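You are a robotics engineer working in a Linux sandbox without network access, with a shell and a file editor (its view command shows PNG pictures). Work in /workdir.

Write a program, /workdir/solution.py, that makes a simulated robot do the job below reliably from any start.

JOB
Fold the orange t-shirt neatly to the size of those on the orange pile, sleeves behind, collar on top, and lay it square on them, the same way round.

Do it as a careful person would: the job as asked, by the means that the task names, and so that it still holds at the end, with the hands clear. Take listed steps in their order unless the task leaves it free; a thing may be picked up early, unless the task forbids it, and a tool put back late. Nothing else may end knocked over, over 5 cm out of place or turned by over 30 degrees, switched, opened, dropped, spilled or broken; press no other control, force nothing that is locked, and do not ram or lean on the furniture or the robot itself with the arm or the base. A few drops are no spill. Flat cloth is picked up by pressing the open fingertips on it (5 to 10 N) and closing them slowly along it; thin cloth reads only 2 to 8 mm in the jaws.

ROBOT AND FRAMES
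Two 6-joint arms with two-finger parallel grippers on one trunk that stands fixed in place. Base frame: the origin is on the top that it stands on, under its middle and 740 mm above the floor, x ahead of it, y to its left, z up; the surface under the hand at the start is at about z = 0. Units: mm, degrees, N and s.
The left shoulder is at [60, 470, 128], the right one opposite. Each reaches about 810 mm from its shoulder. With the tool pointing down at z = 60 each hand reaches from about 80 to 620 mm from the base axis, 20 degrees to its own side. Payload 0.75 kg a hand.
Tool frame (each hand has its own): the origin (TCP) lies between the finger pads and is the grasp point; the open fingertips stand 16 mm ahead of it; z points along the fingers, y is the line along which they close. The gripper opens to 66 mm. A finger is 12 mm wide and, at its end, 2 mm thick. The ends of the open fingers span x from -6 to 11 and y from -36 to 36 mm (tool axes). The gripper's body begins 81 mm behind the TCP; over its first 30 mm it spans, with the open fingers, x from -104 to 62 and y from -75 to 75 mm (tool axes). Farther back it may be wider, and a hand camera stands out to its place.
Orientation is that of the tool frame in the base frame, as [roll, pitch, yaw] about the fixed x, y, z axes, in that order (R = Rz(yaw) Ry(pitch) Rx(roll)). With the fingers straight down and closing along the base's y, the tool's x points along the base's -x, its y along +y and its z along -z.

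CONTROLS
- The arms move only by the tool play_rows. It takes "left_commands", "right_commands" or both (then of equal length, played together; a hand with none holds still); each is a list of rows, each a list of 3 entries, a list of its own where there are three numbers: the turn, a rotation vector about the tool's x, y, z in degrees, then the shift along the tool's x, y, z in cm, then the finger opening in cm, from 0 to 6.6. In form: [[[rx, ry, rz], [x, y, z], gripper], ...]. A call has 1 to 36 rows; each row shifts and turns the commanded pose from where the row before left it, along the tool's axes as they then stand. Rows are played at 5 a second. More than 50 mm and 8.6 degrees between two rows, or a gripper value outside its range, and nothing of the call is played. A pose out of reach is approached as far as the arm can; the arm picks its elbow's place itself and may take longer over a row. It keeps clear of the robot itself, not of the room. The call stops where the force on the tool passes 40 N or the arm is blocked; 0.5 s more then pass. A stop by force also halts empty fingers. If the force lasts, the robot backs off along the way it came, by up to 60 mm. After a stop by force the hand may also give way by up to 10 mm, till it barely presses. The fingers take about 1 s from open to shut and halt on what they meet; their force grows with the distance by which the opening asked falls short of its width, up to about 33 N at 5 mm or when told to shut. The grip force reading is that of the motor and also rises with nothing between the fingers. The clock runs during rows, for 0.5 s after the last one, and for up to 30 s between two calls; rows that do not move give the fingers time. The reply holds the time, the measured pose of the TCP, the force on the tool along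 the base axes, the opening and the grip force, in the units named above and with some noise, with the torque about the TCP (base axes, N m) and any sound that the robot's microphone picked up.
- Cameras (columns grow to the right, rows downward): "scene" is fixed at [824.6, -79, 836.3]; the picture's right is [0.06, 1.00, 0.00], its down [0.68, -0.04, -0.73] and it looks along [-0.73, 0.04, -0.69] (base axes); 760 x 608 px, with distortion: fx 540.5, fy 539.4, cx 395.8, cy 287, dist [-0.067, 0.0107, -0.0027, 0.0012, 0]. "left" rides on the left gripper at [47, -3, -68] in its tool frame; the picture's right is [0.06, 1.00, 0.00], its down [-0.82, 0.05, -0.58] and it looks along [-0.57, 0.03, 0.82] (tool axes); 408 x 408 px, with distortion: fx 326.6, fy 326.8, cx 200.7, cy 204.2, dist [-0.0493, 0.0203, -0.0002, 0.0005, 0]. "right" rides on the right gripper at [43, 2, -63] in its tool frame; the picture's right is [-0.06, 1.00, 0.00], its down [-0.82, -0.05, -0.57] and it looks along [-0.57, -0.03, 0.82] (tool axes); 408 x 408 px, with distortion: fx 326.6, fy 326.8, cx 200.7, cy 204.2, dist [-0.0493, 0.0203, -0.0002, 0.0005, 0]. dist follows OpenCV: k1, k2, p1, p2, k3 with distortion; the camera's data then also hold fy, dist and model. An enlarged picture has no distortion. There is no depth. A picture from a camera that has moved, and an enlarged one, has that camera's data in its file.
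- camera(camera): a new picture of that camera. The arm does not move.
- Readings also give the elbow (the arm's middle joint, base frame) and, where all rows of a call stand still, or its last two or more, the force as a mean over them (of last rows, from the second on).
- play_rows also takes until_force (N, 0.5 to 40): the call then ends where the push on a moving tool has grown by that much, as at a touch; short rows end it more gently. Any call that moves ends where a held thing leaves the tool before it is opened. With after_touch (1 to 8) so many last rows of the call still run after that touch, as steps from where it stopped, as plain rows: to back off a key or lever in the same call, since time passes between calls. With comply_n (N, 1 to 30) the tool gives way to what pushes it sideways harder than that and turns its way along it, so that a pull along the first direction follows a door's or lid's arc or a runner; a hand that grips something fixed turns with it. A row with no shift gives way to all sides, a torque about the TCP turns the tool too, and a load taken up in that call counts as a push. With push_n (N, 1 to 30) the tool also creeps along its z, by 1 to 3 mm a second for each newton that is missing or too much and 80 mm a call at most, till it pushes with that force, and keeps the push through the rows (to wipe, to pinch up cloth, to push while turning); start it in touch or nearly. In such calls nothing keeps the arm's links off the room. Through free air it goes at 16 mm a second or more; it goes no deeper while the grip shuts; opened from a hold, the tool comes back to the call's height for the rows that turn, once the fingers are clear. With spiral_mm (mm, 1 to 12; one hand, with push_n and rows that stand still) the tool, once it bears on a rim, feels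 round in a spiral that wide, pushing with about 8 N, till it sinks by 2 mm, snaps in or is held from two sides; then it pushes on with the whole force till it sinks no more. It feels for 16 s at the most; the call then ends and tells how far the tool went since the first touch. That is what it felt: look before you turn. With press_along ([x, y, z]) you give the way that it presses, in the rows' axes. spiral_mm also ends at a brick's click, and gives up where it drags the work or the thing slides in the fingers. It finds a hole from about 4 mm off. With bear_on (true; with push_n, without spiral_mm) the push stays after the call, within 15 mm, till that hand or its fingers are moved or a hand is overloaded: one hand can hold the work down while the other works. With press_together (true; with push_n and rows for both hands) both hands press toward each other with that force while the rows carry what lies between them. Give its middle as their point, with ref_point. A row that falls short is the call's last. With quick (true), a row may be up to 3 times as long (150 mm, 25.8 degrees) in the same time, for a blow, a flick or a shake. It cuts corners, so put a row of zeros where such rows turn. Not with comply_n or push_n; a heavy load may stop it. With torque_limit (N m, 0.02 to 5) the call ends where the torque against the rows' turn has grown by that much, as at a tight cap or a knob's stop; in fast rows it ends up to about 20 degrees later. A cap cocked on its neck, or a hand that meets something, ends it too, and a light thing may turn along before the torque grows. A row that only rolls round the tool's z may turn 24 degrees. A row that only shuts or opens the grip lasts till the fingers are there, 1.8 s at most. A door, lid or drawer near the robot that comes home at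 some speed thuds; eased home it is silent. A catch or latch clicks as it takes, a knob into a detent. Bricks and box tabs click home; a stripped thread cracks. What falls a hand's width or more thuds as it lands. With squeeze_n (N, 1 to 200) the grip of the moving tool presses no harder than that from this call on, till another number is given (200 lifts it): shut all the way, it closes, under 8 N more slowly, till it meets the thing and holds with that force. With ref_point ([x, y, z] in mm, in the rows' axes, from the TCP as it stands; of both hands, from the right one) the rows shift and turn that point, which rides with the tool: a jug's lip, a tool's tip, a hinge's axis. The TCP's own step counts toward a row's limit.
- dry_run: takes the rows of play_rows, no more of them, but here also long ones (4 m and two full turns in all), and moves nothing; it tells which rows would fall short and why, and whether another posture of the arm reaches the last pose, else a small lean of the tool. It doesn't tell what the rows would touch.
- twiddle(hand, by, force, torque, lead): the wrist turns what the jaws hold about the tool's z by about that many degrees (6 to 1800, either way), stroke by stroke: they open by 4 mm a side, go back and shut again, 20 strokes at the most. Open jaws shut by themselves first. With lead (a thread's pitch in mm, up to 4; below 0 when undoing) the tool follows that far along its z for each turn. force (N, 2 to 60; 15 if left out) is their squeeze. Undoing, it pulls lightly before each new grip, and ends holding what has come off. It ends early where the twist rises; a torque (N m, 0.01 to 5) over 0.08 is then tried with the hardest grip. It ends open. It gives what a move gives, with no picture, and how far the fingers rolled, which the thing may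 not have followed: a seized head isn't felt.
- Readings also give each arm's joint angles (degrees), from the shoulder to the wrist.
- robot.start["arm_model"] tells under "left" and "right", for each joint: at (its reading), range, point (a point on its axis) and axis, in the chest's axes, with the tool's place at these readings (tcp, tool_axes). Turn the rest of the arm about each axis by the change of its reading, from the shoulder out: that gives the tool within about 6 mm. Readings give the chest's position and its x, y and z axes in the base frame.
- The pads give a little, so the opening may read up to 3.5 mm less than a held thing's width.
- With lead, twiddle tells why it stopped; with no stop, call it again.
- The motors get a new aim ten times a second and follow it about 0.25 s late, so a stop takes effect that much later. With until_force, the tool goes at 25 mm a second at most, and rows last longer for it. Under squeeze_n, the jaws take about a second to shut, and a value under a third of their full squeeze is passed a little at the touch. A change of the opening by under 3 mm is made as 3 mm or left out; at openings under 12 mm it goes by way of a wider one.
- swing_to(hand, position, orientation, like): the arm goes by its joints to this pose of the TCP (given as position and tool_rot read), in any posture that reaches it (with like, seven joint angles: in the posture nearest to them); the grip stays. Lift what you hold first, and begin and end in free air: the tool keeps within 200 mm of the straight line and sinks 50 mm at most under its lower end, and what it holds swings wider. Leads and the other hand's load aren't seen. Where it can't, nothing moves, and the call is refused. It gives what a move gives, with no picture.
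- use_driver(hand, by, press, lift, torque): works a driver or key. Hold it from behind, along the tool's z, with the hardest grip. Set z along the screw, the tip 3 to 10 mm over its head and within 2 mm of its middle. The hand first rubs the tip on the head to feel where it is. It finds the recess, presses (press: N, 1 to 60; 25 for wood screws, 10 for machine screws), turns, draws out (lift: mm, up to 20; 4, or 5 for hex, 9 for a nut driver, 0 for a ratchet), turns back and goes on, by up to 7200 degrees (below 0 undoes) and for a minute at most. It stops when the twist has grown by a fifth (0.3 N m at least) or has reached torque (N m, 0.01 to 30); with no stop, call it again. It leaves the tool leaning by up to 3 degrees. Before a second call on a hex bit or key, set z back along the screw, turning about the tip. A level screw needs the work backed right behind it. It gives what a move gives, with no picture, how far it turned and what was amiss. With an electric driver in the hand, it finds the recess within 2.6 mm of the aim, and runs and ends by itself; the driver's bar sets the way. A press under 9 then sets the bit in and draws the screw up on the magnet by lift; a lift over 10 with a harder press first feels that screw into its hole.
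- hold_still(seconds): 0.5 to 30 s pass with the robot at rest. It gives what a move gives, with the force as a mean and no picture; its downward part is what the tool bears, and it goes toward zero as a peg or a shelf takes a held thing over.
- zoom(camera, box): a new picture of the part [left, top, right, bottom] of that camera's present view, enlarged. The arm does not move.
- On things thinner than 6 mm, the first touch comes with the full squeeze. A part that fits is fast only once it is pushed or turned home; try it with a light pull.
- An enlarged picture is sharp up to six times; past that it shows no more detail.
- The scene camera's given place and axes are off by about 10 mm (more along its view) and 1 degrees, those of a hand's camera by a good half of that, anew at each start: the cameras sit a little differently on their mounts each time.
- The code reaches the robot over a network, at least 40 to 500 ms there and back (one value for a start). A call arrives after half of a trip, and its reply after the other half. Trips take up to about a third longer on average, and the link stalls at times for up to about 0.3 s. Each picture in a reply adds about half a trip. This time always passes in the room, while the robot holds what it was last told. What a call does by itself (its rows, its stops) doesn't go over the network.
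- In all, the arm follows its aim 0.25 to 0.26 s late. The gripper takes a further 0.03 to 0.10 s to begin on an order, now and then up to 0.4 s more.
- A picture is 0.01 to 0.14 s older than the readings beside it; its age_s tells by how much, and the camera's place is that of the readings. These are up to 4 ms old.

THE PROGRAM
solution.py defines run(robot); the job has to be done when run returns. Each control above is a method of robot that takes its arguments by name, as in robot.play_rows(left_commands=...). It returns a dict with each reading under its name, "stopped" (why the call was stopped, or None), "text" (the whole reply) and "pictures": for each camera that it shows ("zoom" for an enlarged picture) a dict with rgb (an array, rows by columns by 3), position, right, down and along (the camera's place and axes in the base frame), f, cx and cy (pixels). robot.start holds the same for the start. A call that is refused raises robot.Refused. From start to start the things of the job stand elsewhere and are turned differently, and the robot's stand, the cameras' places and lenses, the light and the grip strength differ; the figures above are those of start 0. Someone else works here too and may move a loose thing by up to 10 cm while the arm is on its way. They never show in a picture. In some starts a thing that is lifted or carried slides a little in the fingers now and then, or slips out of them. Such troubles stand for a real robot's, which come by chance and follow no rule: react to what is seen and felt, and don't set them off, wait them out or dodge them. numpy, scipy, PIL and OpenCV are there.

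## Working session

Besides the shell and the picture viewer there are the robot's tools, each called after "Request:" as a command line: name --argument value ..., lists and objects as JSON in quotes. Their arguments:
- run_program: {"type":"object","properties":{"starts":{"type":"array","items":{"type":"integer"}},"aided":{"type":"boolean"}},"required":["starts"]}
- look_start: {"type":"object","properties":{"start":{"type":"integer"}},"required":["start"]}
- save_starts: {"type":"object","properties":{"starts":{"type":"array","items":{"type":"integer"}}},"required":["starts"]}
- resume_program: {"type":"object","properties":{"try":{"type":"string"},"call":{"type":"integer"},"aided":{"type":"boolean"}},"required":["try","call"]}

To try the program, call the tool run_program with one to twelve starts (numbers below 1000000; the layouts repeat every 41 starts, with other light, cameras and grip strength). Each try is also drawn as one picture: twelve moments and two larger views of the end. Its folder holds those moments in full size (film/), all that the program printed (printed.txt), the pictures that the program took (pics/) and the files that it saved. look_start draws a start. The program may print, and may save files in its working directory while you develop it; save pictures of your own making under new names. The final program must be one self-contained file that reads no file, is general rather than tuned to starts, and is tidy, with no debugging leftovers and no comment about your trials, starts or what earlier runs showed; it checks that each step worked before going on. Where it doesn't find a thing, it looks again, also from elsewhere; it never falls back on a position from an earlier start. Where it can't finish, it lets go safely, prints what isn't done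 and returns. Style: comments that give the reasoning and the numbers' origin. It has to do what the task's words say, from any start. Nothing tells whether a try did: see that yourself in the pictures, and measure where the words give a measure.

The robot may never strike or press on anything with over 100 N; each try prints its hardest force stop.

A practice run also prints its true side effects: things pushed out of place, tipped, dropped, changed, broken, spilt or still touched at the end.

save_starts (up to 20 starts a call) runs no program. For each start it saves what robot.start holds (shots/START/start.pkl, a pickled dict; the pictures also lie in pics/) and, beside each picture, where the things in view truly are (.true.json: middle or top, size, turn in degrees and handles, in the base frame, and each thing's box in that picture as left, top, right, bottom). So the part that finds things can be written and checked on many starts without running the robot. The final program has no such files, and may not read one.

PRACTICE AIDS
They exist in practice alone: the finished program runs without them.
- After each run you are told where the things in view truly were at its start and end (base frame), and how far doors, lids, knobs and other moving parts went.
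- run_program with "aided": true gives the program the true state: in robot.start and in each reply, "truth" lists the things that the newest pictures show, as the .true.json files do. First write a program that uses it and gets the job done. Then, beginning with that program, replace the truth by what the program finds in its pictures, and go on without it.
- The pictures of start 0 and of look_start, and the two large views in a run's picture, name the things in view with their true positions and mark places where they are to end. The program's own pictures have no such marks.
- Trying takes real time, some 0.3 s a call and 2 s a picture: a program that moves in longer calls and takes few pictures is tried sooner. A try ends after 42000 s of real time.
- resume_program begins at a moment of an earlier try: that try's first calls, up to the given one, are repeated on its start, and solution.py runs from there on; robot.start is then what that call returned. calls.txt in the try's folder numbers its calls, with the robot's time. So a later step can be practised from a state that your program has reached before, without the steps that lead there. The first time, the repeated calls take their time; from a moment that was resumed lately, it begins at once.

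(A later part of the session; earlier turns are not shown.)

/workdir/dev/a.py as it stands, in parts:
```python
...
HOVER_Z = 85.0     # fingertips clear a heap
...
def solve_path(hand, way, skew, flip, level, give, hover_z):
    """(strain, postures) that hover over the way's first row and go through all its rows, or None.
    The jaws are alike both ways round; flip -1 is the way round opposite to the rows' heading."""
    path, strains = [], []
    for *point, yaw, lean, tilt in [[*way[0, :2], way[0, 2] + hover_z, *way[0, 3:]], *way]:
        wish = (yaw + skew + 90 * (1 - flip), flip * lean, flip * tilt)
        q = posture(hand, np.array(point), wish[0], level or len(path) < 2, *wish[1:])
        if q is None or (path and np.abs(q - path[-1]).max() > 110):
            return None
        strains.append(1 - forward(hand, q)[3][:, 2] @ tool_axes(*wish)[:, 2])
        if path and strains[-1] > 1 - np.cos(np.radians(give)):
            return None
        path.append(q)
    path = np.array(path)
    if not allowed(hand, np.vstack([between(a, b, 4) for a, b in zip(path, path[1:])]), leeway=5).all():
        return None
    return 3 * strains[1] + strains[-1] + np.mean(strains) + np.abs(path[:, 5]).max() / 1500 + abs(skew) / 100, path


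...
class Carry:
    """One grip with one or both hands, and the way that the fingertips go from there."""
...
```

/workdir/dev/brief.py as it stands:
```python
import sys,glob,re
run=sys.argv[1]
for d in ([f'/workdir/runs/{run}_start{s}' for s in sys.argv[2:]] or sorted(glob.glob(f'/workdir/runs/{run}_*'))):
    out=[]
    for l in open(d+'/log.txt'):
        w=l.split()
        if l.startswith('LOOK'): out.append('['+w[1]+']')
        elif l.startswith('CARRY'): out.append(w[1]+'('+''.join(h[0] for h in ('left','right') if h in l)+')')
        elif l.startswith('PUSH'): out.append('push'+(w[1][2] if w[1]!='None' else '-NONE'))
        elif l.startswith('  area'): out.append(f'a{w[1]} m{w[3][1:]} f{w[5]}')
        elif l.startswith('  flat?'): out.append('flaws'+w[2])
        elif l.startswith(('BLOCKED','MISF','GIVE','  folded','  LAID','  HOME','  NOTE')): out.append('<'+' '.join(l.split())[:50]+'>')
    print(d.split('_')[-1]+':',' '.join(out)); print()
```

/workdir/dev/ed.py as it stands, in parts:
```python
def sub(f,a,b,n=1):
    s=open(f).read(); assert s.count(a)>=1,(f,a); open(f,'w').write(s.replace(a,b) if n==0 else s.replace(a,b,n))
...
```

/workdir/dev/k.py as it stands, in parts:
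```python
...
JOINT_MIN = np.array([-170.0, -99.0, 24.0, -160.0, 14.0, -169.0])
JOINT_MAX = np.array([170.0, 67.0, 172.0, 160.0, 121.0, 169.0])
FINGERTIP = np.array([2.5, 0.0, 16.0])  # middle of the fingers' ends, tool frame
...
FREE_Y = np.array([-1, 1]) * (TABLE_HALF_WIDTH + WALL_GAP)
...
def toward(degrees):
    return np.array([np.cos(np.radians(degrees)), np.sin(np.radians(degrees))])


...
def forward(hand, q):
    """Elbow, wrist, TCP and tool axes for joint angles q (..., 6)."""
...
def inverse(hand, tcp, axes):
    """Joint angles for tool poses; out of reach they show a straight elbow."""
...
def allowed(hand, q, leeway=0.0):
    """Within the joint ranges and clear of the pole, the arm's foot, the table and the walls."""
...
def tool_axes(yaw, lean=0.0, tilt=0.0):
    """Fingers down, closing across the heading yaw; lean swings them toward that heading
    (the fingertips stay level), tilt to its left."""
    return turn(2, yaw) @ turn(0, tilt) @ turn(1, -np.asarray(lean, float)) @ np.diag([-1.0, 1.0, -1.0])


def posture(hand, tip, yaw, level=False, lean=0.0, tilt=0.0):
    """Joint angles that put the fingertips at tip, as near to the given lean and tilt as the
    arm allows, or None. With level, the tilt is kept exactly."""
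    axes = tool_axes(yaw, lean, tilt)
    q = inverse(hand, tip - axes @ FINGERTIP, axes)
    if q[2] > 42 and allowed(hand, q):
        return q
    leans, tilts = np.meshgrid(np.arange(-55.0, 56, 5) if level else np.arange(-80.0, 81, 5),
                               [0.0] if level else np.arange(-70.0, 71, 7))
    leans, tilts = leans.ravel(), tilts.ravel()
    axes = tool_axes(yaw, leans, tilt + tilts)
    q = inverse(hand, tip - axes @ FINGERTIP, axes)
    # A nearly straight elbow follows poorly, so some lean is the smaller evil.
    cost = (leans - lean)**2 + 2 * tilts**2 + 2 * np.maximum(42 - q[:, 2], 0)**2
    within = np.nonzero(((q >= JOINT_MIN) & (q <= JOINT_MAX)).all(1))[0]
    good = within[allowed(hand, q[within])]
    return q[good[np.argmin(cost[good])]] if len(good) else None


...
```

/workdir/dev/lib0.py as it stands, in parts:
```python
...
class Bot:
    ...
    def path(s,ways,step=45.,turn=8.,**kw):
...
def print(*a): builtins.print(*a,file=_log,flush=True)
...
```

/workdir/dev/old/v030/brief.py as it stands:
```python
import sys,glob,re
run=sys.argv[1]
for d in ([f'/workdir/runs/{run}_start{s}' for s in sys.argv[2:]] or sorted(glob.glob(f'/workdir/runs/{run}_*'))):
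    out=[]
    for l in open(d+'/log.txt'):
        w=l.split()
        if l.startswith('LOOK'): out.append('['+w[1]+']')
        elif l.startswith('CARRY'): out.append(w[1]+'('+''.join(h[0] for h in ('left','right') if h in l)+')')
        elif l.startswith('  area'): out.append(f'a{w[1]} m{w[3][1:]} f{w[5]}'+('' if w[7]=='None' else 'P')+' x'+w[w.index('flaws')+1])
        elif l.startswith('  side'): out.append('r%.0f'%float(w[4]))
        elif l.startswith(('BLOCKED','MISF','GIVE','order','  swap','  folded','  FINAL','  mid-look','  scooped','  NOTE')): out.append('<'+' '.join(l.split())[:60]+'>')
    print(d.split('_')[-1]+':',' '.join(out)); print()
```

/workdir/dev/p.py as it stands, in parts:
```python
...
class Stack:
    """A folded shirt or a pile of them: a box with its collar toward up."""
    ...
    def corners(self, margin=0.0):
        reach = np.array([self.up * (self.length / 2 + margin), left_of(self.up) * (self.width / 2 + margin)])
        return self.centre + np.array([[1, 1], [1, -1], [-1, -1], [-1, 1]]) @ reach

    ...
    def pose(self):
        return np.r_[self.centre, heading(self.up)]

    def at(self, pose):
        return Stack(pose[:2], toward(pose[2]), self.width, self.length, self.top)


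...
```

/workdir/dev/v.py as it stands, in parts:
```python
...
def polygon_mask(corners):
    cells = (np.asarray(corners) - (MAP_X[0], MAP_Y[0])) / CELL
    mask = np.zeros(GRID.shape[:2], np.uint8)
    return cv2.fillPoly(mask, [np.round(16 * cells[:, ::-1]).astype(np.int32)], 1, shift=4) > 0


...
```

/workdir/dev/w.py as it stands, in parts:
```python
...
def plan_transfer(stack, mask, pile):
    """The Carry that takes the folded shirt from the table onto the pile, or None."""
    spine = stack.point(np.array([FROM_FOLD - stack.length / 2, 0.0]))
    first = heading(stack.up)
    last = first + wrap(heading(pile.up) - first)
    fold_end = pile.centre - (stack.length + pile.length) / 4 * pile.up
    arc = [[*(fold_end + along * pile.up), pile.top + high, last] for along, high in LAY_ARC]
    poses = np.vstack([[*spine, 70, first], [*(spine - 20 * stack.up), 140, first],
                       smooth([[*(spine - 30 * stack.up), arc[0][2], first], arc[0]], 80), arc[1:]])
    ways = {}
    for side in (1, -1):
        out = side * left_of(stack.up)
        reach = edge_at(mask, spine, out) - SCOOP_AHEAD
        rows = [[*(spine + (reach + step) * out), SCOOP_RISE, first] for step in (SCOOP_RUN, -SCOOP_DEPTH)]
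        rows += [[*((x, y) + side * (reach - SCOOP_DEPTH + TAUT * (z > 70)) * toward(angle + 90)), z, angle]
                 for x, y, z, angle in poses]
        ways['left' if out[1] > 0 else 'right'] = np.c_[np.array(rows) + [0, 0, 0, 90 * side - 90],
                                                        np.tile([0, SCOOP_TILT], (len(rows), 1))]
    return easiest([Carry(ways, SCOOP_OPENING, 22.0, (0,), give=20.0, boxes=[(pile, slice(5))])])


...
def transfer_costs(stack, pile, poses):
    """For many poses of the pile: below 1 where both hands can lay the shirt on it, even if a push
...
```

```bash
cd /workdir/dev; cat ed.py; python - <<'E'
from ed import *
sub('k.py','''def posture(hand, tip, yaw, level=False, lean=0.0, tilt=0.0):
    """Joint angles that put the fingertips at tip, as near to the given lean and tilt as the
    arm allows, or None. With level, the tilt is kept exactly."""
    axes = tool_axes(yaw, lean, tilt)
    q = inverse(hand, tip - axes @ FINGERTIP, axes)
    if q[2] > 42 and allowed(hand, q):
        return q
''','''def posture(hand, tip, yaw, level=False, lean=0.0, tilt=0.0, before=None):
    """Joint angles that put the fingertips at tip, as near to the given lean and tilt as the
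    arm allows, or None. With level, the tilt is kept exactly. No joint swings far from the
    posture before, so that the hand goes round a straight wrist on one side."""
    def follows(q):
        return before is None or np.abs(q - before).max(-1) < 100

    axes = tool_axes(yaw, lean, tilt)
    q = inverse(hand, tip - axes @ FINGERTIP, axes)
    if q[2] > 42 and allowed(hand, q) and follows(q):
        return q
''')
sub('k.py','''    within = np.nonzero(((q >= JOINT_MIN) & (q <= JOINT_MAX)).all(1))[0]
    good = within[allowed(hand, q[within])]
    return q[good[np.argmin(cost[good])]]''','''    within = np.nonzero(((q >= JOINT_MIN) & (q <= JOINT_MAX)).all(1) & follows(q))[0]
    good = within[allowed(hand, q[within])]
    return q[good[np.argmin(cost[good])]]''')
sub('a.py','''level or len(path) < 2, *wish[1:])
        if q is None or (path and np.abs(q - path[-1]).max() > 110):
''','''level or len(path) < 2, *wish[1:], path[-1] if path else None)
        if q is None:
''')
E
cat > t33.py <<'E'
import os
os.environ['MODS']='k.py v.py c.py y.py p.py s.py a.py g.py f.py u.py w.py m.py'
exec(open('/workdir/dev/d.py').read())
from multiprocessing import Pool
FREE_Y[:]=[-620,650]
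P=Stack(np.array([0,0.]),toward(0),177,222,42.)
def row(a):
    pp,x=a
    def f(y,a):
        s=Stack(np.array([x,y*1.]),toward(180.+a),189,222,36.); p=P.at(np.array(pp)+[x-190,y,0.]); c=plan_transfer(s,polygon_mask(s.corners()),p)
        ok=np.isfinite(transfer_costs(s,p,p.pose[None])[0])
        return '#' if c and ok else '+' if c else 'X' if ok else '.'
    return '%s x %d '%(pp,x)+' | '.join(''.join(f(y,a) for a in range(-24,25,6)) for y in (-40,-20,0,20,40))
print('\n'.join(Pool(2).map(row,[(pp,x) for pp in ([290,240,180],[300,245,170],[290,-240,180],[430,0,180]) for x in (170,190,210,230)])))
E
OMP_NUM_THREADS=1 python t33.py
```

```text
def sub(f,a,b,n=1):
    s=open(f).read(); assert s.count(a)>=1,(f,a); open(f,'w').write(s.replace(a,b) if n==0 else s.replace(a,b,n))
def span(f,a,b,new):
    s=open(f).read(); i=s.index(a); j=s.index(b,i) if b else len(s); open(f,'w').write(s[:i]+new+s[j:])
[290, 240, 180] x 170 ......XXX | ......XXX | ......XXX | ......XXX | .........
[290, 240, 180] x 190 .....+#XX | .....+#XX | .....+#XX | .....++.. | .....++..
[290, 240, 180] x 210 .....+#XX | .....+#XX | .....+#XX | .....++.. | .....+++.
[290, 240, 180] x 230 .....+##X | .....+##X | .....+++. | .....+++. | .........
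[300, 245, 170] x 170 ......XXX | ......XXX | ......XXX | ......XXX | ......XXX
[300, 245, 170] x 190 ......#XX | ......#XX | ......#XX | ......#XX | ......#XX
[300, 245, 170] x 210 ......#XX | ......#XX | ......#XX | ......#XX | ......++.
[300, 245, 170] x 230 ......##X | ......##X | ......##X | ......++. | ......++.
[290, -240, 180] x 170 ......... | XXX...... | XXX...... | XXX...... | XXX......
[290, -240, 180] x 190 ..++..... | ..++..... | XX#+..... | XX#+..... | XX#+.....
[290, -240, 180] x 210 .+++..... | ..++..... | XX#+..... | XX#+..... | XX#+.....
[290, -240, 180] x 230 ......... | .+++..... | .+++..... | X##+..... | X##+.....
[430, 0, 180] x 170 ..++#++.. | ..++#++.. | ..++#++.. | ..++#++.. | ..++#++..
[430, 0, 180] x 190 ..++#++.. | ..++#+++. | ..++#++.. | .+++#++.. | ..++#++..
[430, 0, 180] x 210 .+++#++.. | ..++#+++. | ..++#++.. | .+++#++.. | ..++#+++.
[430, 0, 180] x 230 .+++#++++ | .+++#++++ | .+++#+++. | ++++#+++. | ++++#+++.
```

```bash
cd /workdir/dev; python - <<'E'
from ed import *
sub('w.py','SCOOP_OPENING, 22.0, (0,), give=20.0,','SCOOP_OPENING, 22.0, (0, 12, -12), give=20.0,')
sub('t33.py','([290,240,180],[300,245,170],[290,-240,180],[430,0,180])','([335,245,175],[335,-245,185],[430,0,180])')
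E
OMP_NUM_THREADS=1 python t33.py; cat > t34.py <<'E'
import os
os.environ['MODS']='k.py v.py c.py y.py p.py s.py a.py g.py f.py u.py w.py m.py'
exec(open('/workdir/dev/d.py').read())
FREE_Y[:]=[-620,650]
P=Stack(np.array([0,0.]),toward(0),177,222,42.)
old=Carry.__init__
def init(self,ways,*a,**k):
    for h,w in ways.items():
        for f in (1,-1):
          n=next((n for n in range(1,len(w)+1) if solve_path(h,w[:n],0,f,False,20.,HOVER_Z) is None),None); print(h,f,'fails at',n)
          if n:
           q2=None
           for *pt,yaw,lean,tilt in w[:n]:
            ax=tool_axes(yaw+90*(1-f),f*lean,f*tilt); q=inverse(h,np.array(pt)-ax@FINGERTIP,ax)
            q2=posture(h,np.array(pt),yaw+90*(1-f),False,f*lean,f*tilt,q2)
            print('   ',np.round(pt),q.round(),allowed(h,q),q2 is not None and (q2.round(),round(np.degrees(np.arccos(forward(h,q2)[3][:,2]@ax[:,2])))))
    old(self,ways,*a,**k)
Carry.__init__=init
for x,y,a in ((190,0,18),(170,0,12)):
    st=Stack(np.array([x,y*1.]),toward(180.+a),189,222,36.); plan_transfer(st,polygon_mask(st.corners()),P.at(np.array([335,245,175.])))
E
OMP_NUM_THREADS=1 python t34.py
```

```text
[335, 245, 175] x 170 ...+####X | ...+####X | ...+####X | ...+++++. | ...+++++.
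[335, 245, 175] x 190 ...+##### | ...+##### | ...+##### | ...++++++ | ....+++++
[335, 245, 175] x 210 ...+##### | ...+##### | ...++++++ | ...++++++ | ...+.++++
[335, 245, 175] x 230 ...+##### | ...++++++ | ...++++++ | ...++++++ | .........
[335, -245, 185] x 170 .+++++... | .+++++... | X####+... | X####+... | X####+...
[335, -245, 185] x 190 +++++.... | ++++++... | #####+... | #####+... | #####+...
[335, -245, 185] x 210 ++++.+... | ++++++... | ++++++... | #####+... | #####+...
[335, -245, 185] x 230 ......... | ++++++... | ++++++... | ++++++... | #####+...
[430, 0, 180] x 170 ++++#+++. | ++++#+++. | ++++#++++ | .+++#++++ | .+++#++++
[430, 0, 180] x 190 ++++#++++ | ++++#++++ | ++++#++++ | ++++#++++ | ++++#++++
[430, 0, 180] x 210 ++++#++++ | ++++#++++ | ++++#++++ | ++++#++++ | ++++#++++
[430, 0, 180] x 230 ++++#++++ | ++++#++++ | ++++#++++ | ++++#++++ | ++++#++++
right 1 fails at 8
    [ 198. -104.   25.] [ 46.  13. 137.  93.  46. 128.] True (array([ 46.,  13., 137.,  93.,  46., 128.]), 0)
    [180. -47.  25.] [ 56.  16. 130.  99.  41. 132.] True (array([ 56.,  16., 130.,  99.,  41., 132.]), 0)
    [180. -47.  70.] [ 56.   9. 129.  89.  40. 145.] True (array([ 56.,   9., 129.,  89.,  40., 145.]), 0)
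    [202. -51. 140.] [ 52.   1. 122.  71.  46. 166.] True (array([ 52.,   1., 122.,  71.,  46., 166.]), 0)
    [212. -48. 187.] [ 51.  -2. 115.  63.  50. 177.] False (array([ 49.,  -1., 119.,  75.,  51., 165.]), 7)
    [261.  10. 187.] [  52.    9.  101.   61.   46. -175.] False (array([ 55.,   5., 112.,  80.,  32., 167.]), 12)
    [309.  68. 187.] [  54.   20.   85.   54.   43. -164.] True (array([ 51.,  20.,  94.,  86.,  42., 166.]), 14)
    [358. 127. 187.] [  55.   34.   62.   44.   44. -148.] True (array([ 52.,  32.,  80.,  95.,  37., 162.]), 21)
right -1 fails at None
left 1 fails at 6
    [136.  89.  25.] [-84.   5. 150. 161.  31. 100.] False (array([-88.,   6., 149., 145.,  33., 111.]), 5)
    [154.  32.  25.] [-81.  12. 138. 163.  26. 101.] False (array([-85.,  13., 137., 145.,  28., 114.]), 5)
    [154.  32.  70.] [-81.   4. 136. 153.  16. 111.] True (array([-81.,   4., 136., 153.,  16., 111.]), 0)
    [170.  48. 140.] [ -77.   -9.  133.   82.    4. -175.] False (array([-82.,  -8., 138., 129.,  17., 135.]), 9)
    [180.  52. 187.] [ -75.  -14.  128.   12.   11. -104.] False (array([-80., -13., 138., 136.,  18., 130.]), 15)
    [238. 112. 187.] [-52. -19. 133. -57.  25. -20.] True (array([-70., -20., 145., 138.,  19., 134.]), 24)
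left -1 fails at 8/workdir/dev/t34.py:16: RuntimeWarning: invalid value encountered in arccos
  print('   ',np.round(pt),q.round(),allowed(h,q),q2 is not None and (q2.round(),round(np.degrees(np.arccos(forward(h,q2)[3][:,2]@ax[:,2])))))
Traceback (most recent call last):
  File "/workdir/dev/t34.py", line 20, in <module>
    st=Stack(np.array([x,y*1.]),toward(180.+a),189,222,36.); plan_transfer(st,polygon_mask(st.corners()),P.at(np.array([335,245,175.])))
                                                             ~~~~~~~~~~~~~^^^^^^^^^^^^^^^^^^^^^^^^^^^^^^^^^^^^^^^^^^^^^^^^^^^^^^^^^^^^^^
  File "<string>", line 1813, in plan_transfer
  File "/workdir/dev/t34.py", line 16, in init
    print('   ',np.round(pt),q.round(),allowed(h,q),q2 is not None and (q2.round(),round(np.degrees(np.arccos(forward(h,q2)[3][:,2]@ax[:,2])))))
                                                                                   ~~~~~^^^^^^^^^^^^^^^^^^^^^^^^^^^^^^^^^^^^^^^^^^^^^^^^^^^^^^
ValueError: cannot convert float NaN to integer
```

```bash
cd /workdir/dev; python - <<'E'
from ed import *
sub('a.py','''        q = posture(hand, np.array(point), wish[0], level or len(path) < 2, *wish[1:], path[-1] if path else None)
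        if q is None:
''','''        # Giving way to stay near the last posture is safe only where that has a bound.
        before = path[-1] if path and give < 90 else None
        q = posture(hand, np.array(point), wish[0], level or len(path) < 2, *wish[1:], before)
        if q is None or (path and np.abs(q - path[-1]).max() > 110):
''')
E
(OMP_NUM_THREADS=1 python big.py 1.3 250 4 039_start42:11,12,13,14,15,16,17,18 039_start49:12,13,14,15) ; sed -n '/LOOK 11 /,/LOOK 18 /p' ../runs/039_start42/log.txt | grep -v "  play" | cut -c1-250
```

```text
LOOK 11 hem 3 t 575.8 22:55 [([349.0, -1.0, 5.0], 31.0, 0.91)]
  flat? flaws 7 [125.7  -0.6] 0.6652325132593611 [None, None]
  side 1 hem_x 27 [125.7  -0.6] 0.7 over [ 65.  67.  67.  66.  66.  67.  66.  66.  68.  67.  67.  66.  73.  73.  73.  73.  74.  72.  72.  73.  75.  95.  99.  99. 102. 105. 108. 110. 114.]
  grips [[ 27.  157.   40. ]
 [318.  195.   17.9]]
CARRY side+1 0.73 {'right': (array([ 151. ,  149.7,    0. , -179.3]), array([ 152. ,   64.7,   14. , -179.3])), 'left': (array([ 441.5,  191.1,    0. , -179.3]), array([ 443.2,   46. ,   14. , -179.3]))}
pinched [('right', array([154.8, 146.9,   0.7]), array([151. , 149.7,   0. ]), 2.9), ('left', array([439.6, 185.3,   5.4]), array([441.5, 191.1,  -0. ]), 3.6)]
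LOOK 12 side+1 2 t 616.7 22:59 [([346.0, -20.0, 7.0], 36.0, 0.71)]
  side 1 hem_x 19 [123.1  10.1] 1.2 over [-27. -26. -24. -22. -23. -22. -20. -20. -20. -18. -17. -16.  -8.  -9.  -7.  -7.  -9.  -7.  -5.  -7.  -9.  -8.  -8.  -8.  -8.  -8.  -8.  -7.  -2.]
  side -1 hem_x 24 [123.1  10.1] 1.2 over [ 65.  63.  63.  62.  61.  63.  61.  61.  61.  59.  60.  59.  67.  66.  66.  67.  66.  66.  66.  66.  67. 100. 101. 108. 114. 119. 121. 122. 121.]
  grips [[ 24.  159.   49.7]
 [318.  217.    7.7]]
CARRY side-1 0.74 {'left': (array([ 150.2, -141.4,    0. ,    1.2]), array([148.6, -64. ,  14. ,   1.2])), 'right': (array([ 445.3, -193.4,    0. ,    1.2]), array([441.7, -16.1,  14. ,   1.2]))}
pinched [('left', array([ 151.5, -141.2,    6.6]), array([ 150.2, -141.4,   -0. ]), 2.2), ('right', array([ 443.9, -185.2,    6.3]), array([ 445.3, -193.4,   -0. ]), 2.4)]
LOOK 13 side-1 2 t 659.8 23:04 [([339.0, -4.0, 8.0], 36.0, 0.52)]
  side -1 hem_x 33 [115.7   9.8] -0.9 over [24. 24. 22. 20. 20. 19. 17. 16. 16. 13. 12. 19. 16. 16. 13. 11. 10. 10.  7.  6.  6.  5.  4.  4.  3.  3.  1.  0.]
  grips [[ 33. 120.  55.]]
CARRY side-1 0.05 {'right': (array([ 147. , -103.7,    0. ,   -0.9]), array([147.5, -70.7,  14. ,  -0.9]))}
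pinched [('right', array([ 147.4, -101.8,    0.9]), array([ 147. , -103.7,    0. ]), 2.4)]
LOOK 14 side-1 2 t 692.0 23:08 [([337.0, -6.0, 8.0], 36.0, 0.52)]
  side -1 hem_x 32 [114.2   9.7] -0.7 over [16. 16. 19. 21. 22. 22. 21. 20. 19. 17. 16. 23. 21. 20. 19. 17. 17. 15. 11. 11.  9.  8.  8.  6.  5.  4.  2.  3.]
  grips [[ 32. 112.  47.]]
CARRY side-1 0.05 {'right': (array([145. , -95.7,   0. ,  -0.7]), array([145.4, -62.7,  14. ,  -0.7]))}
pinched [('right', array([146. , -97.6,   0.9]), array([145. , -95.7,   0. ]), 2.4)]
LOOK 15 side-1 2 t 724.5 23:11 [([336.0, -9.0, 8.0], 36.0, 0.52)]
  side -1 hem_x 33 [112.7   9.4] -0.3 over [25. 24. 27. 27. 27. 27. 25. 25. 24. 22. 21. 28. 25. 25. 23. 22. 20. 20. 15. 15. 13. 12. 11.  9.  8.  8.  6.  5.]
  grips [[ 33. 120.  55.]]
CARRY side-1 0.05 {'right': (array([ 145.2, -103.8,    0. ,   -0.3]), array([145.3, -70.8,  14. ,  -0.3]))}
pinched [('right', array([ 145.1, -100.5,    0.7]), array([ 145.2, -103.8,   -0. ]), 2.4)]
LOOK 16 side-1 2 t 756.8 23:14 [([334.0, -12.0, 8.0], 36.0, 0.52)]
  side -1 hem_x 32 [111.    9.2] 0.2 over [32. 30. 30. 31. 33. 33. 30. 30. 30. 27. 26. 33. 30. 28. 28. 25. 24. 24. 19. 19. 17. 14. 14. 14. 11. 11.  9.  8.]
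  grips [[ 32. 126.  61.]]
CARRY side-1 0.05 {'right': (array([ 143.5, -109.7,    0. ,    0.2]), array([143.4, -76.7,  14. ,   0.2]))}
pinched [('right', array([ 142.6, -107.7,    0.6]), array([ 143.5, -109.7,    0. ]), 2.4)]
LOOK 17 side-1 2 t 788.4 23:18 [([333.0, -15.0, 8.0], 36.0, 0.52)]
MISFOLDED
  area 77 match 0.87 front -1 marks [None, None]
CARRY ends 0.62 {'left': (array([ 144.7, -105. ,    0. ,  187.1]), array([235., 180.,  12.,  90.])), 'right': (array([519.2, -58.1,   0. , 187.1]), array([ 235., -300.,   12.,   90.]))}
pinched [('left', array([ 145.7, -103.5,    6.2]), array([ 144.7, -105. ,   -0. ]), 3.8), ('right', array([518.9, -57.9,   4.7]), array([519.2, -58.1,  -0. ]), 4.6)]
LOOK 18 ends 3 t 841.1 23:26 [([297.0, -182.0, 14.0], 71.0, 0.52)]
```

View /tmp/a.png

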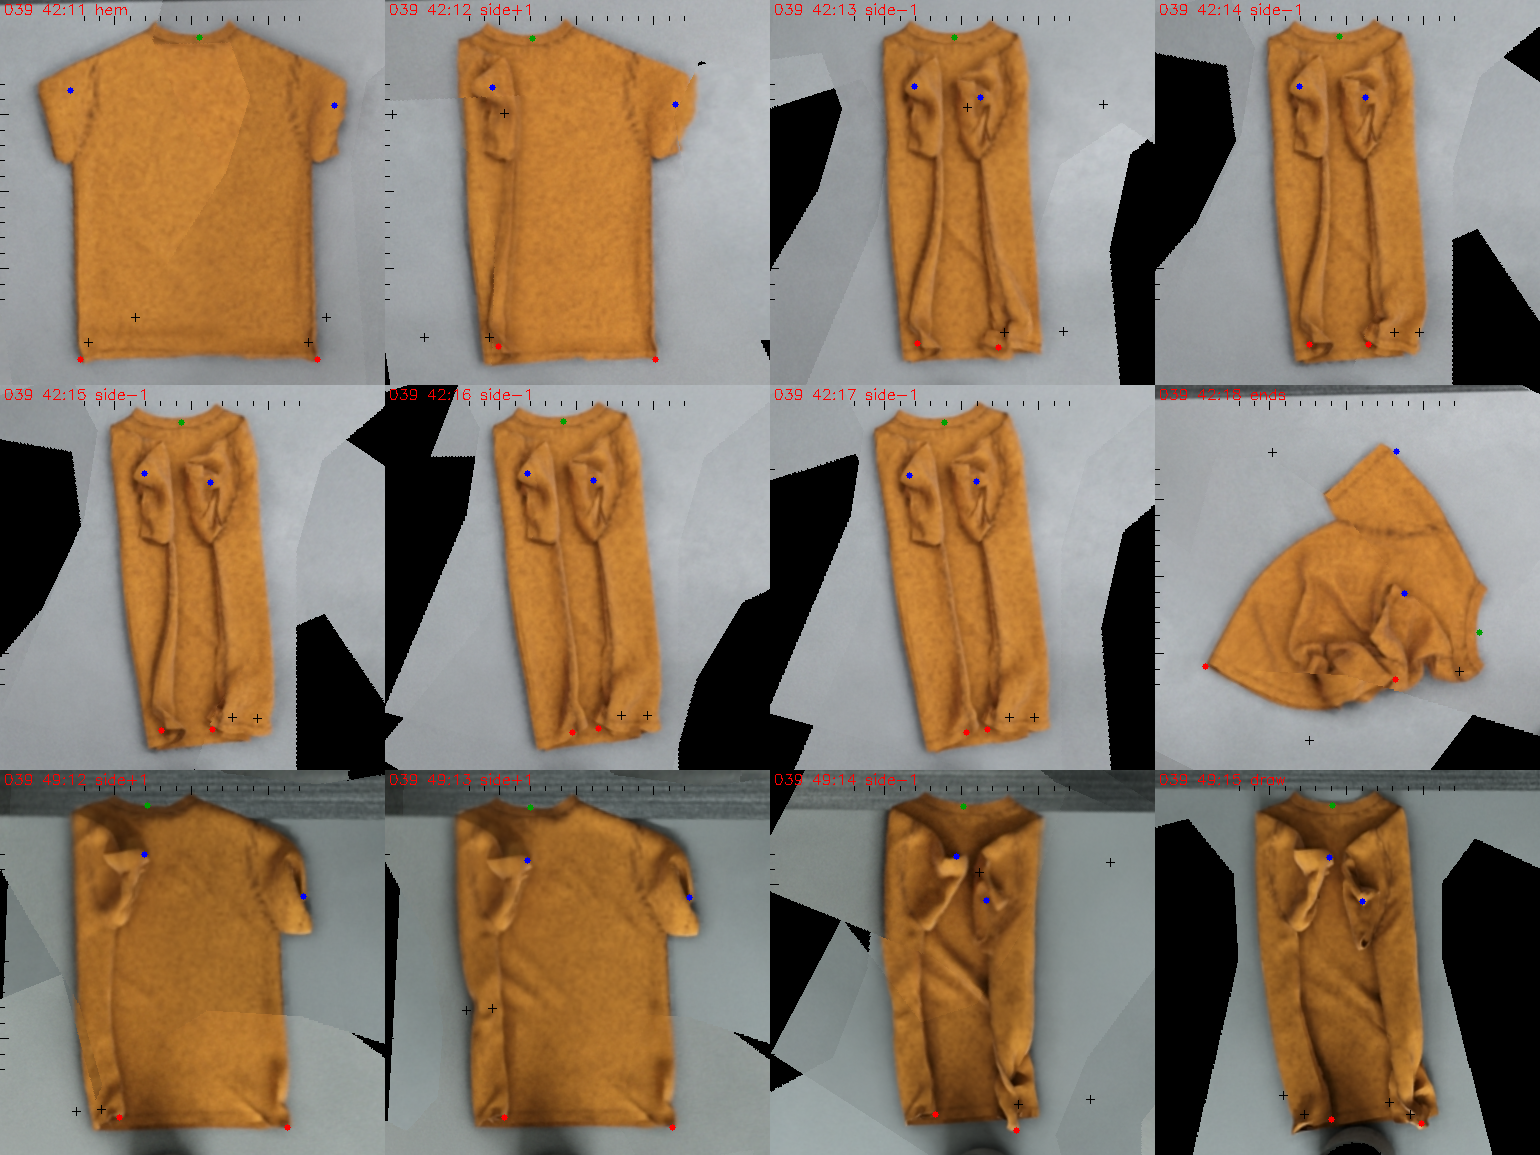

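```bash
cd /workdir/dev; python brief.py 039 55 63 71 2>&1 | fold -w 230; OMP_NUM_THREADS=1 python big.py 1.9 290 5 039_start71:9,10,11,12,13,14,15,16,17,18,28,29,30,31,32,33,34 039_start63:15,16,17
```

```text
start55: [1] [2] pushl [3] pushl [4] a31 m.47 f1 hang(l) [5] a54 m.71 f-1 hang(r) [6] a43 m.63 f1 hang(r) [7] a56 m.74 f1 hang(r) [8] a53 m.72 f-1 ends(lr) [9] a101 m.94 f-1 cuffs(lr) [10] a93 m.86 f-1 cuffs(lr) [11] a93 m.84 f-1 
cuffs(lr) [12] hang(l) [13] a61 m.73 f-1 ends(lr) [14] a107 m.96 f1 hem(lr) [15] flaws1 side-1(lr) [16] side+1(l) [17] side+1(lr) [18] side+1(lr) [19] side+1(l) [20] side+1(l) [21] <MISFOLDED> a75 m.88 f-1 hang(r) [22] a58 m.75 f-
1 hang(r) [23] a55 m.72 f1 ends(lr) [24] a89 m.93 f1 cuffs(lr) [25] a108 m.94 f-1 across(lr) [26] a103 m.92 f-1 hem(lr) [27] flaws1 side+1(lr) [28] side-1(r) [29] side-1(r) [30] side-1(lr) [31] side-1(lr) [32] side-1(r) [33] <MISF
OLDED> a82 m.87 f-1 hang(r) [34] a51 m.65 f1 hang(r) [35] a47 m.64 f1 hang(r) [36] a45 m.62 f1 hang(r) [37] a52 m.70 f1 hang(r) [38] a64 m.77 f1 ends(lr) [39] a101 m.92 f1 cuffs(lr) [40] a104 m.95 f-1 across(lr) [41] a105 m.93 f-1
 hem(lr) [42] flaws1 side+1(lr) [43] side-1(lr) [44] draw(lr) [45] cross(lr) <BLOCKED no cloth in the fingers> [46] cross(lr) [47] <folded 192 x 231 sticks 3 square 0.88 flaw 0.33 [ > [48] pushl [49] [50] transfer(lr) [51] <LAID f
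law 0.32 185 x 220 sticks 4 [ 3.8 -5.3] -0.6> pushl [52] pushl [53] <HOME 0.97 [237.7 218.6 176.7] [228.1 212. 168. ]>

start63: [1] [2] pushl [3] pushl [4] a28 m.46 f1 hang(r) [5] a39 m.56 f1 hang(r) [6] a48 m.64 f1 ends(lr) [7] a104 m.96 f-1 cuffs(lr) [8] a101 m.87 f-1 cuffs(lr) [9] a94 m.84 f-1 cuffs(lr) [10] hang(l) [11] a54 m.70 f-1 ends(lr) [
12] a101 m.92 f-1 across(lr) [13] a84 m.85 f1 hem(lr) [14] flaws5 a123 m.90 f1 across(lr) [15] a83 m.84 f-1 hem(lr) [16] flaws16 side-1(lr) [17] side+1(l) [18] side+1(lr) [19] side+1(lr) [20] side+1(l) [21] side+1(l) [22] <MISFOLD
ED> a70 m.81 f-1 hang(r) [23] a48 m.67 f1 hang(r) [24] a52 m.71 f-1 ends(lr) [25] a92 m.95 f1 cuffs(lr) [26] a107 m.95 f-1 across(lr) [27] a87 m.81 f-1 hem(lr) [28] flaws2 side-1(lr) [29] side+1(lr) [30] draw(lr) <BLOCKED no cloth
 in the fingers> [31] cross(lr) [32] <MISFOLDED> a36 m.64 f1 hang(r) [33] a51 m.66 f-1 ends(lr) [34] a91 m.97 f-1 cuffs(lr) [35] a92 m.80 f-1 ends(lr) [36] a86 m.93 f-1 cuffs(lr) [37] a103 m.86 f-1 cuffs(lr) [38] hang(r) [39] a62 
m.78 f-1 ends(lr) [40] a89 m.95 f1 cuffs(lr) <BLOCKED stopped in row 12 (left hand): the held th> [41] a24 m.43 f1 hang(r) [42] a56 m.72 f1 hang(r) [43] a61 m.77 f-1 hang(r) [44] a62 m.79 f1 ends(lr) [45] a73 m.85 f1 hem(lr) [46] 
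flaws32 a112 m.85 f1 across(lr) [47] a87 m.84 f-1 hem(lr) [48] flaws23 <GIVE UP too many tries> push-NONE <HOME 13.38 [266.7 104.9 167.2] [ 325.7 366. -179.4> <GIVE UP the pile is not back in its place>

start71: [1] [2] pushl [3] pushl [4] a30 m.56 f1 hang(r) [5] a49 m.67 f-1 hang(r) [6] a46 m.63 f1 hang(r) [7] a59 m.74 f-1 hang(r) [8] a46 m.64 f-1 hang(r) [9] a52 m.68 f-1 ends(lr) [10] a64 m.74 f-1 apex(lr) [11] a127 m.88 f-1 he
m(lr) [12] flaws18 side+1(lr) [13] side-1(lr) [14] side-1(lr) [15] side-1(r) [16] draw(lr) [17] cross(lr) [18] <folded 216 x 225 sticks 7 square 0.89 flaw 1.50 [ > <MISFOLDED> a45 m.63 f1 hang(r) [19] a38 m.55 f-1 hang(r) [20] a58
 m.72 f1 ends(lr) [21] a90 m.92 f-1 cuffs(lr) [22] a95 m.90 f-1 cuffs(lr) [23] a91 m.87 f-1 cuffs(lr) [24] hang(r) [25] a51 m.65 f-1 ends(lr) [26] a79 m.80 f-1 apex(lr) [27] a96 m.86 f-1 across(lr) [28] a82 m.84 f-1 hem(lr) [29] f
laws4 side+1(lr) <BLOCKED right hand out of reach, approached as far> [30] side+1(lr) [31] side-1(lr) [32] draw(lr) [33] cross(lr) [34] <folded 211 x 211 sticks 13 square 0.87 flaw 1.24 [> <MISFOLDED> a42 m.64 f1 hang(r) [35] a37 
m.53 f-1 hang(r) [36] a59 m.76 f-1 ends(lr) [37] a52 m.64 f-1 apex(lr) [38] a112 m.84 f-1 cuffs(lr) [39] a94 m.87 f-1 cuffs(lr) [40] a89 m.87 f-1 cuffs(lr) [41] hang(r) [42] a55 m.70 f1 hang(r) [43] a43 m.60 f-1 hang(r) [44] a44 m
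.61 f-1 hang(r) [45] a62 m.82 f-1 hang(r) [46] a59 m.78 f-1 hang(r) [47] a57 m.71 f-1 ends(lr) [48] a84 m.90 f1 <GIVE UP too many tries> push-NONE <HOME 6.30 [ 248.4 281.6 -152.5] [ 340.1 368.1 -170> <GIVE UP the pile is not back 
in its place>
```

View /tmp/a.png

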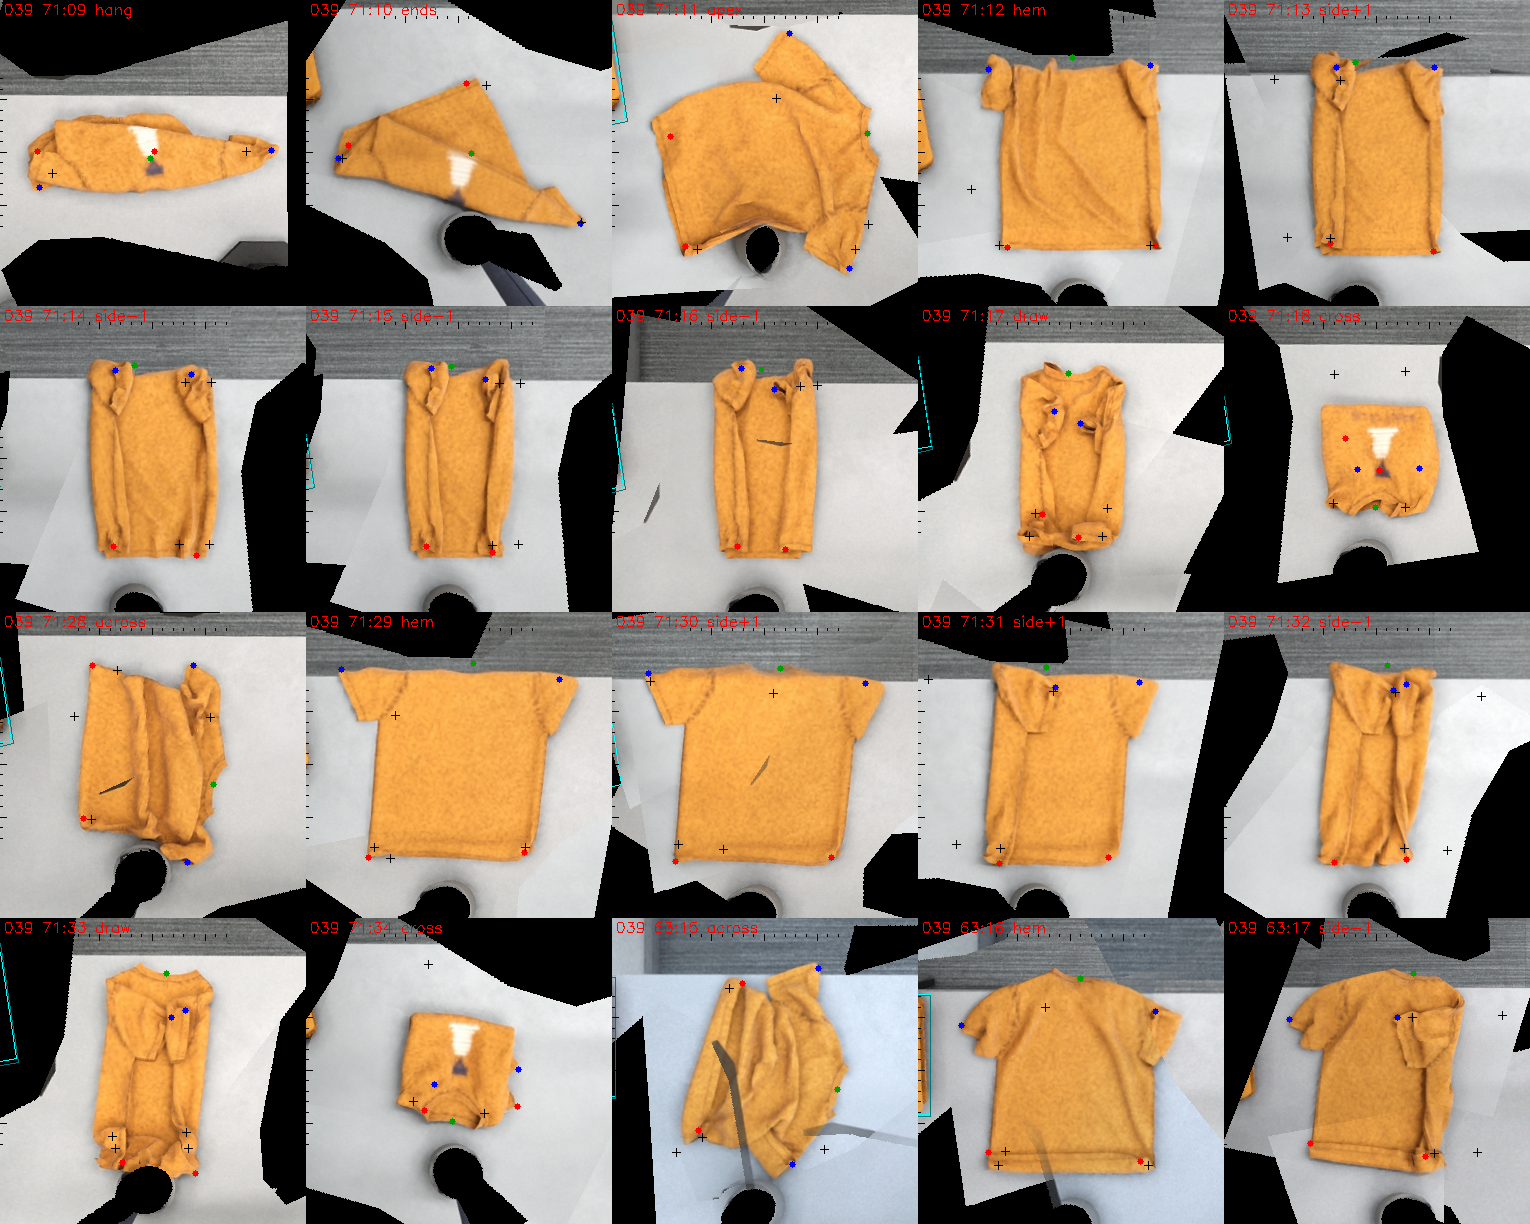

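```bash
cd /workdir/dev; sed -n '/LOOK 15 /,/LOOK 21 /p' ../runs/039_start55/log.txt | grep -v "  play\|pinched\|^LOOK" | cut -c1-230;  OMP_NUM_THREADS=1 python big.py 1.6 250 5 039_start55:15,16,17,18,19,27,28,29,30,31 039_start63:17,18,19,20,21
```

```text
  flat? flaws 1 [105.3   1.1] -0.12897639031994643 [None, None]
  side -1 hem_x 25 [105.3   1.1] -0.1 over [68. 64. 64. 63. 64. 63. 63. 63. 62. 64. 62. 63. 69. 71. 68. 68. 68. 65. 65. 75. 96. 94. 94. 93. 87. 81. 44. 32. 20.]
  grips [[ 25.  156.   44.8]
 [318.  173.   44.7]]
CARRY side-1 0.70 {'left': (array([ 129.9, -147.9,    0. ,   -0.1]), array([130.1, -68.7,  14. ,  -0.1])), 'right': (array([ 422.9, -165.6,    0. ,   -0.1]), array([423.1, -69.3,  14. ,  -0.1]))}
TROUBLE left hand out of reach, approached as far as the arm can row 2 (row 2: the arm would meet the other arm; short by 39.0 mm and 4.0 degrees)
  side -1 hem_x 14 [105.2  -6.1] -0.2 over [-21. -16. -12. -11. -11.  -9.  -6.  -4.  -2.  -4.  -3.  -4.  -4.   6.   8.   9.   9.  11.  10.  10.  10.   9.   9.  16.  17.  15.  13.   8.   6.   2.]
  side 1 hem_x 0 [105.2  -6.1] -0.2 over [ 71.  73.  74.  74.  74.  74.  73.  73.  75.  74.  74.  74.  73.  73.  81.  81.  80.  80.  80.  79.  81. 112. 114. 114. 114. 116. 120. 125. 123.  52.  43.]
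  grips [[  0.  157.   27.9]
 [318.  210.   -7.8]]
CARRY side+1 0.14 {'left': (array([ 423.8,  195.9,    0. , -180.2]), array([ 423.2,   10. ,   14. , -180.2]))}
  side 1 hem_x 16 [105.2  -6.1] -0.2 over [66. 74. 74. 72. 68. 63. 57. 53. 48. 44. 40. 35. 33. 37. 32. 28. 23. 21. 23. 22. 22. 22. 24. 24. 26. 26. 25. 25. 25. 26.]
  grips [[ 16.  158.   27.7]
 [318.  110.   45. ]]
CARRY side+1 0.71 {'right': (array([ 121.7,  144.8,    0. , -180.2]), array([ 121.4,   46.6,   14. , -180.2])), 'left': (array([ 423.5,   95.9,    0. , -180.2]), array([ 423.4,   62.9,   14. , -180.2]))}
  side 1 hem_x 88 [105.2  -6.1] -0.2 over [ 0.  5.  8. 16. 20. 19. 21. 29. 28. 32. 32. 31. 31. 31. 28. 30. 28. 28. 28. 28. 27. 28. 27. 30.]
  grips [[184. 113.  48.]
 [318. 112.  47.]]
CARRY side+1 0.74 {'right': (array([ 289.5,   99.3,    0. , -180.2]), array([ 289.4,   66.3,   14. , -180.2])), 'left': (array([ 423.5,   97.9,    0. , -180.2]), array([ 423.4,   64.9,   14. , -180.2]))}
  side 1 hem_x 12 [105.2  -6.1] -0.2 over [-13. -11. -10.  -5.  -6.  -7.  -3.  -1.  -2.   2.   4.   3.   5.  13.  13.   8.   8.  14.  17.  17.  20.  22.  26.  28.  32.  34.  35.  37.  39.  40.]
  grips [[318. 120.  55.]]
CARRY side+1 0.10 {'left': (array([ 423.5,  105.9,    0. , -180.2]), array([ 423.4,   72.9,   14. , -180.2]))}
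  side 1 hem_x 24 [105.2  -6.1] -0.2 over [-11. -11.  -3.  -4.  -5.  -1.   3.   4.   6.   8.  13.  15.  23.  23.  24.  28.  32.  29.  31.  32.  34.  36.  36.  38.  40.  41.  43.  45.  46.]
  grips [[204. 113.  48.]
 [318. 126.  61.]]
CARRY side+1 0.10 {'left': (array([ 423.6,  111.9,    0. , -180.2]), array([ 423.5,   78.9,   14. , -180.2]))}
```

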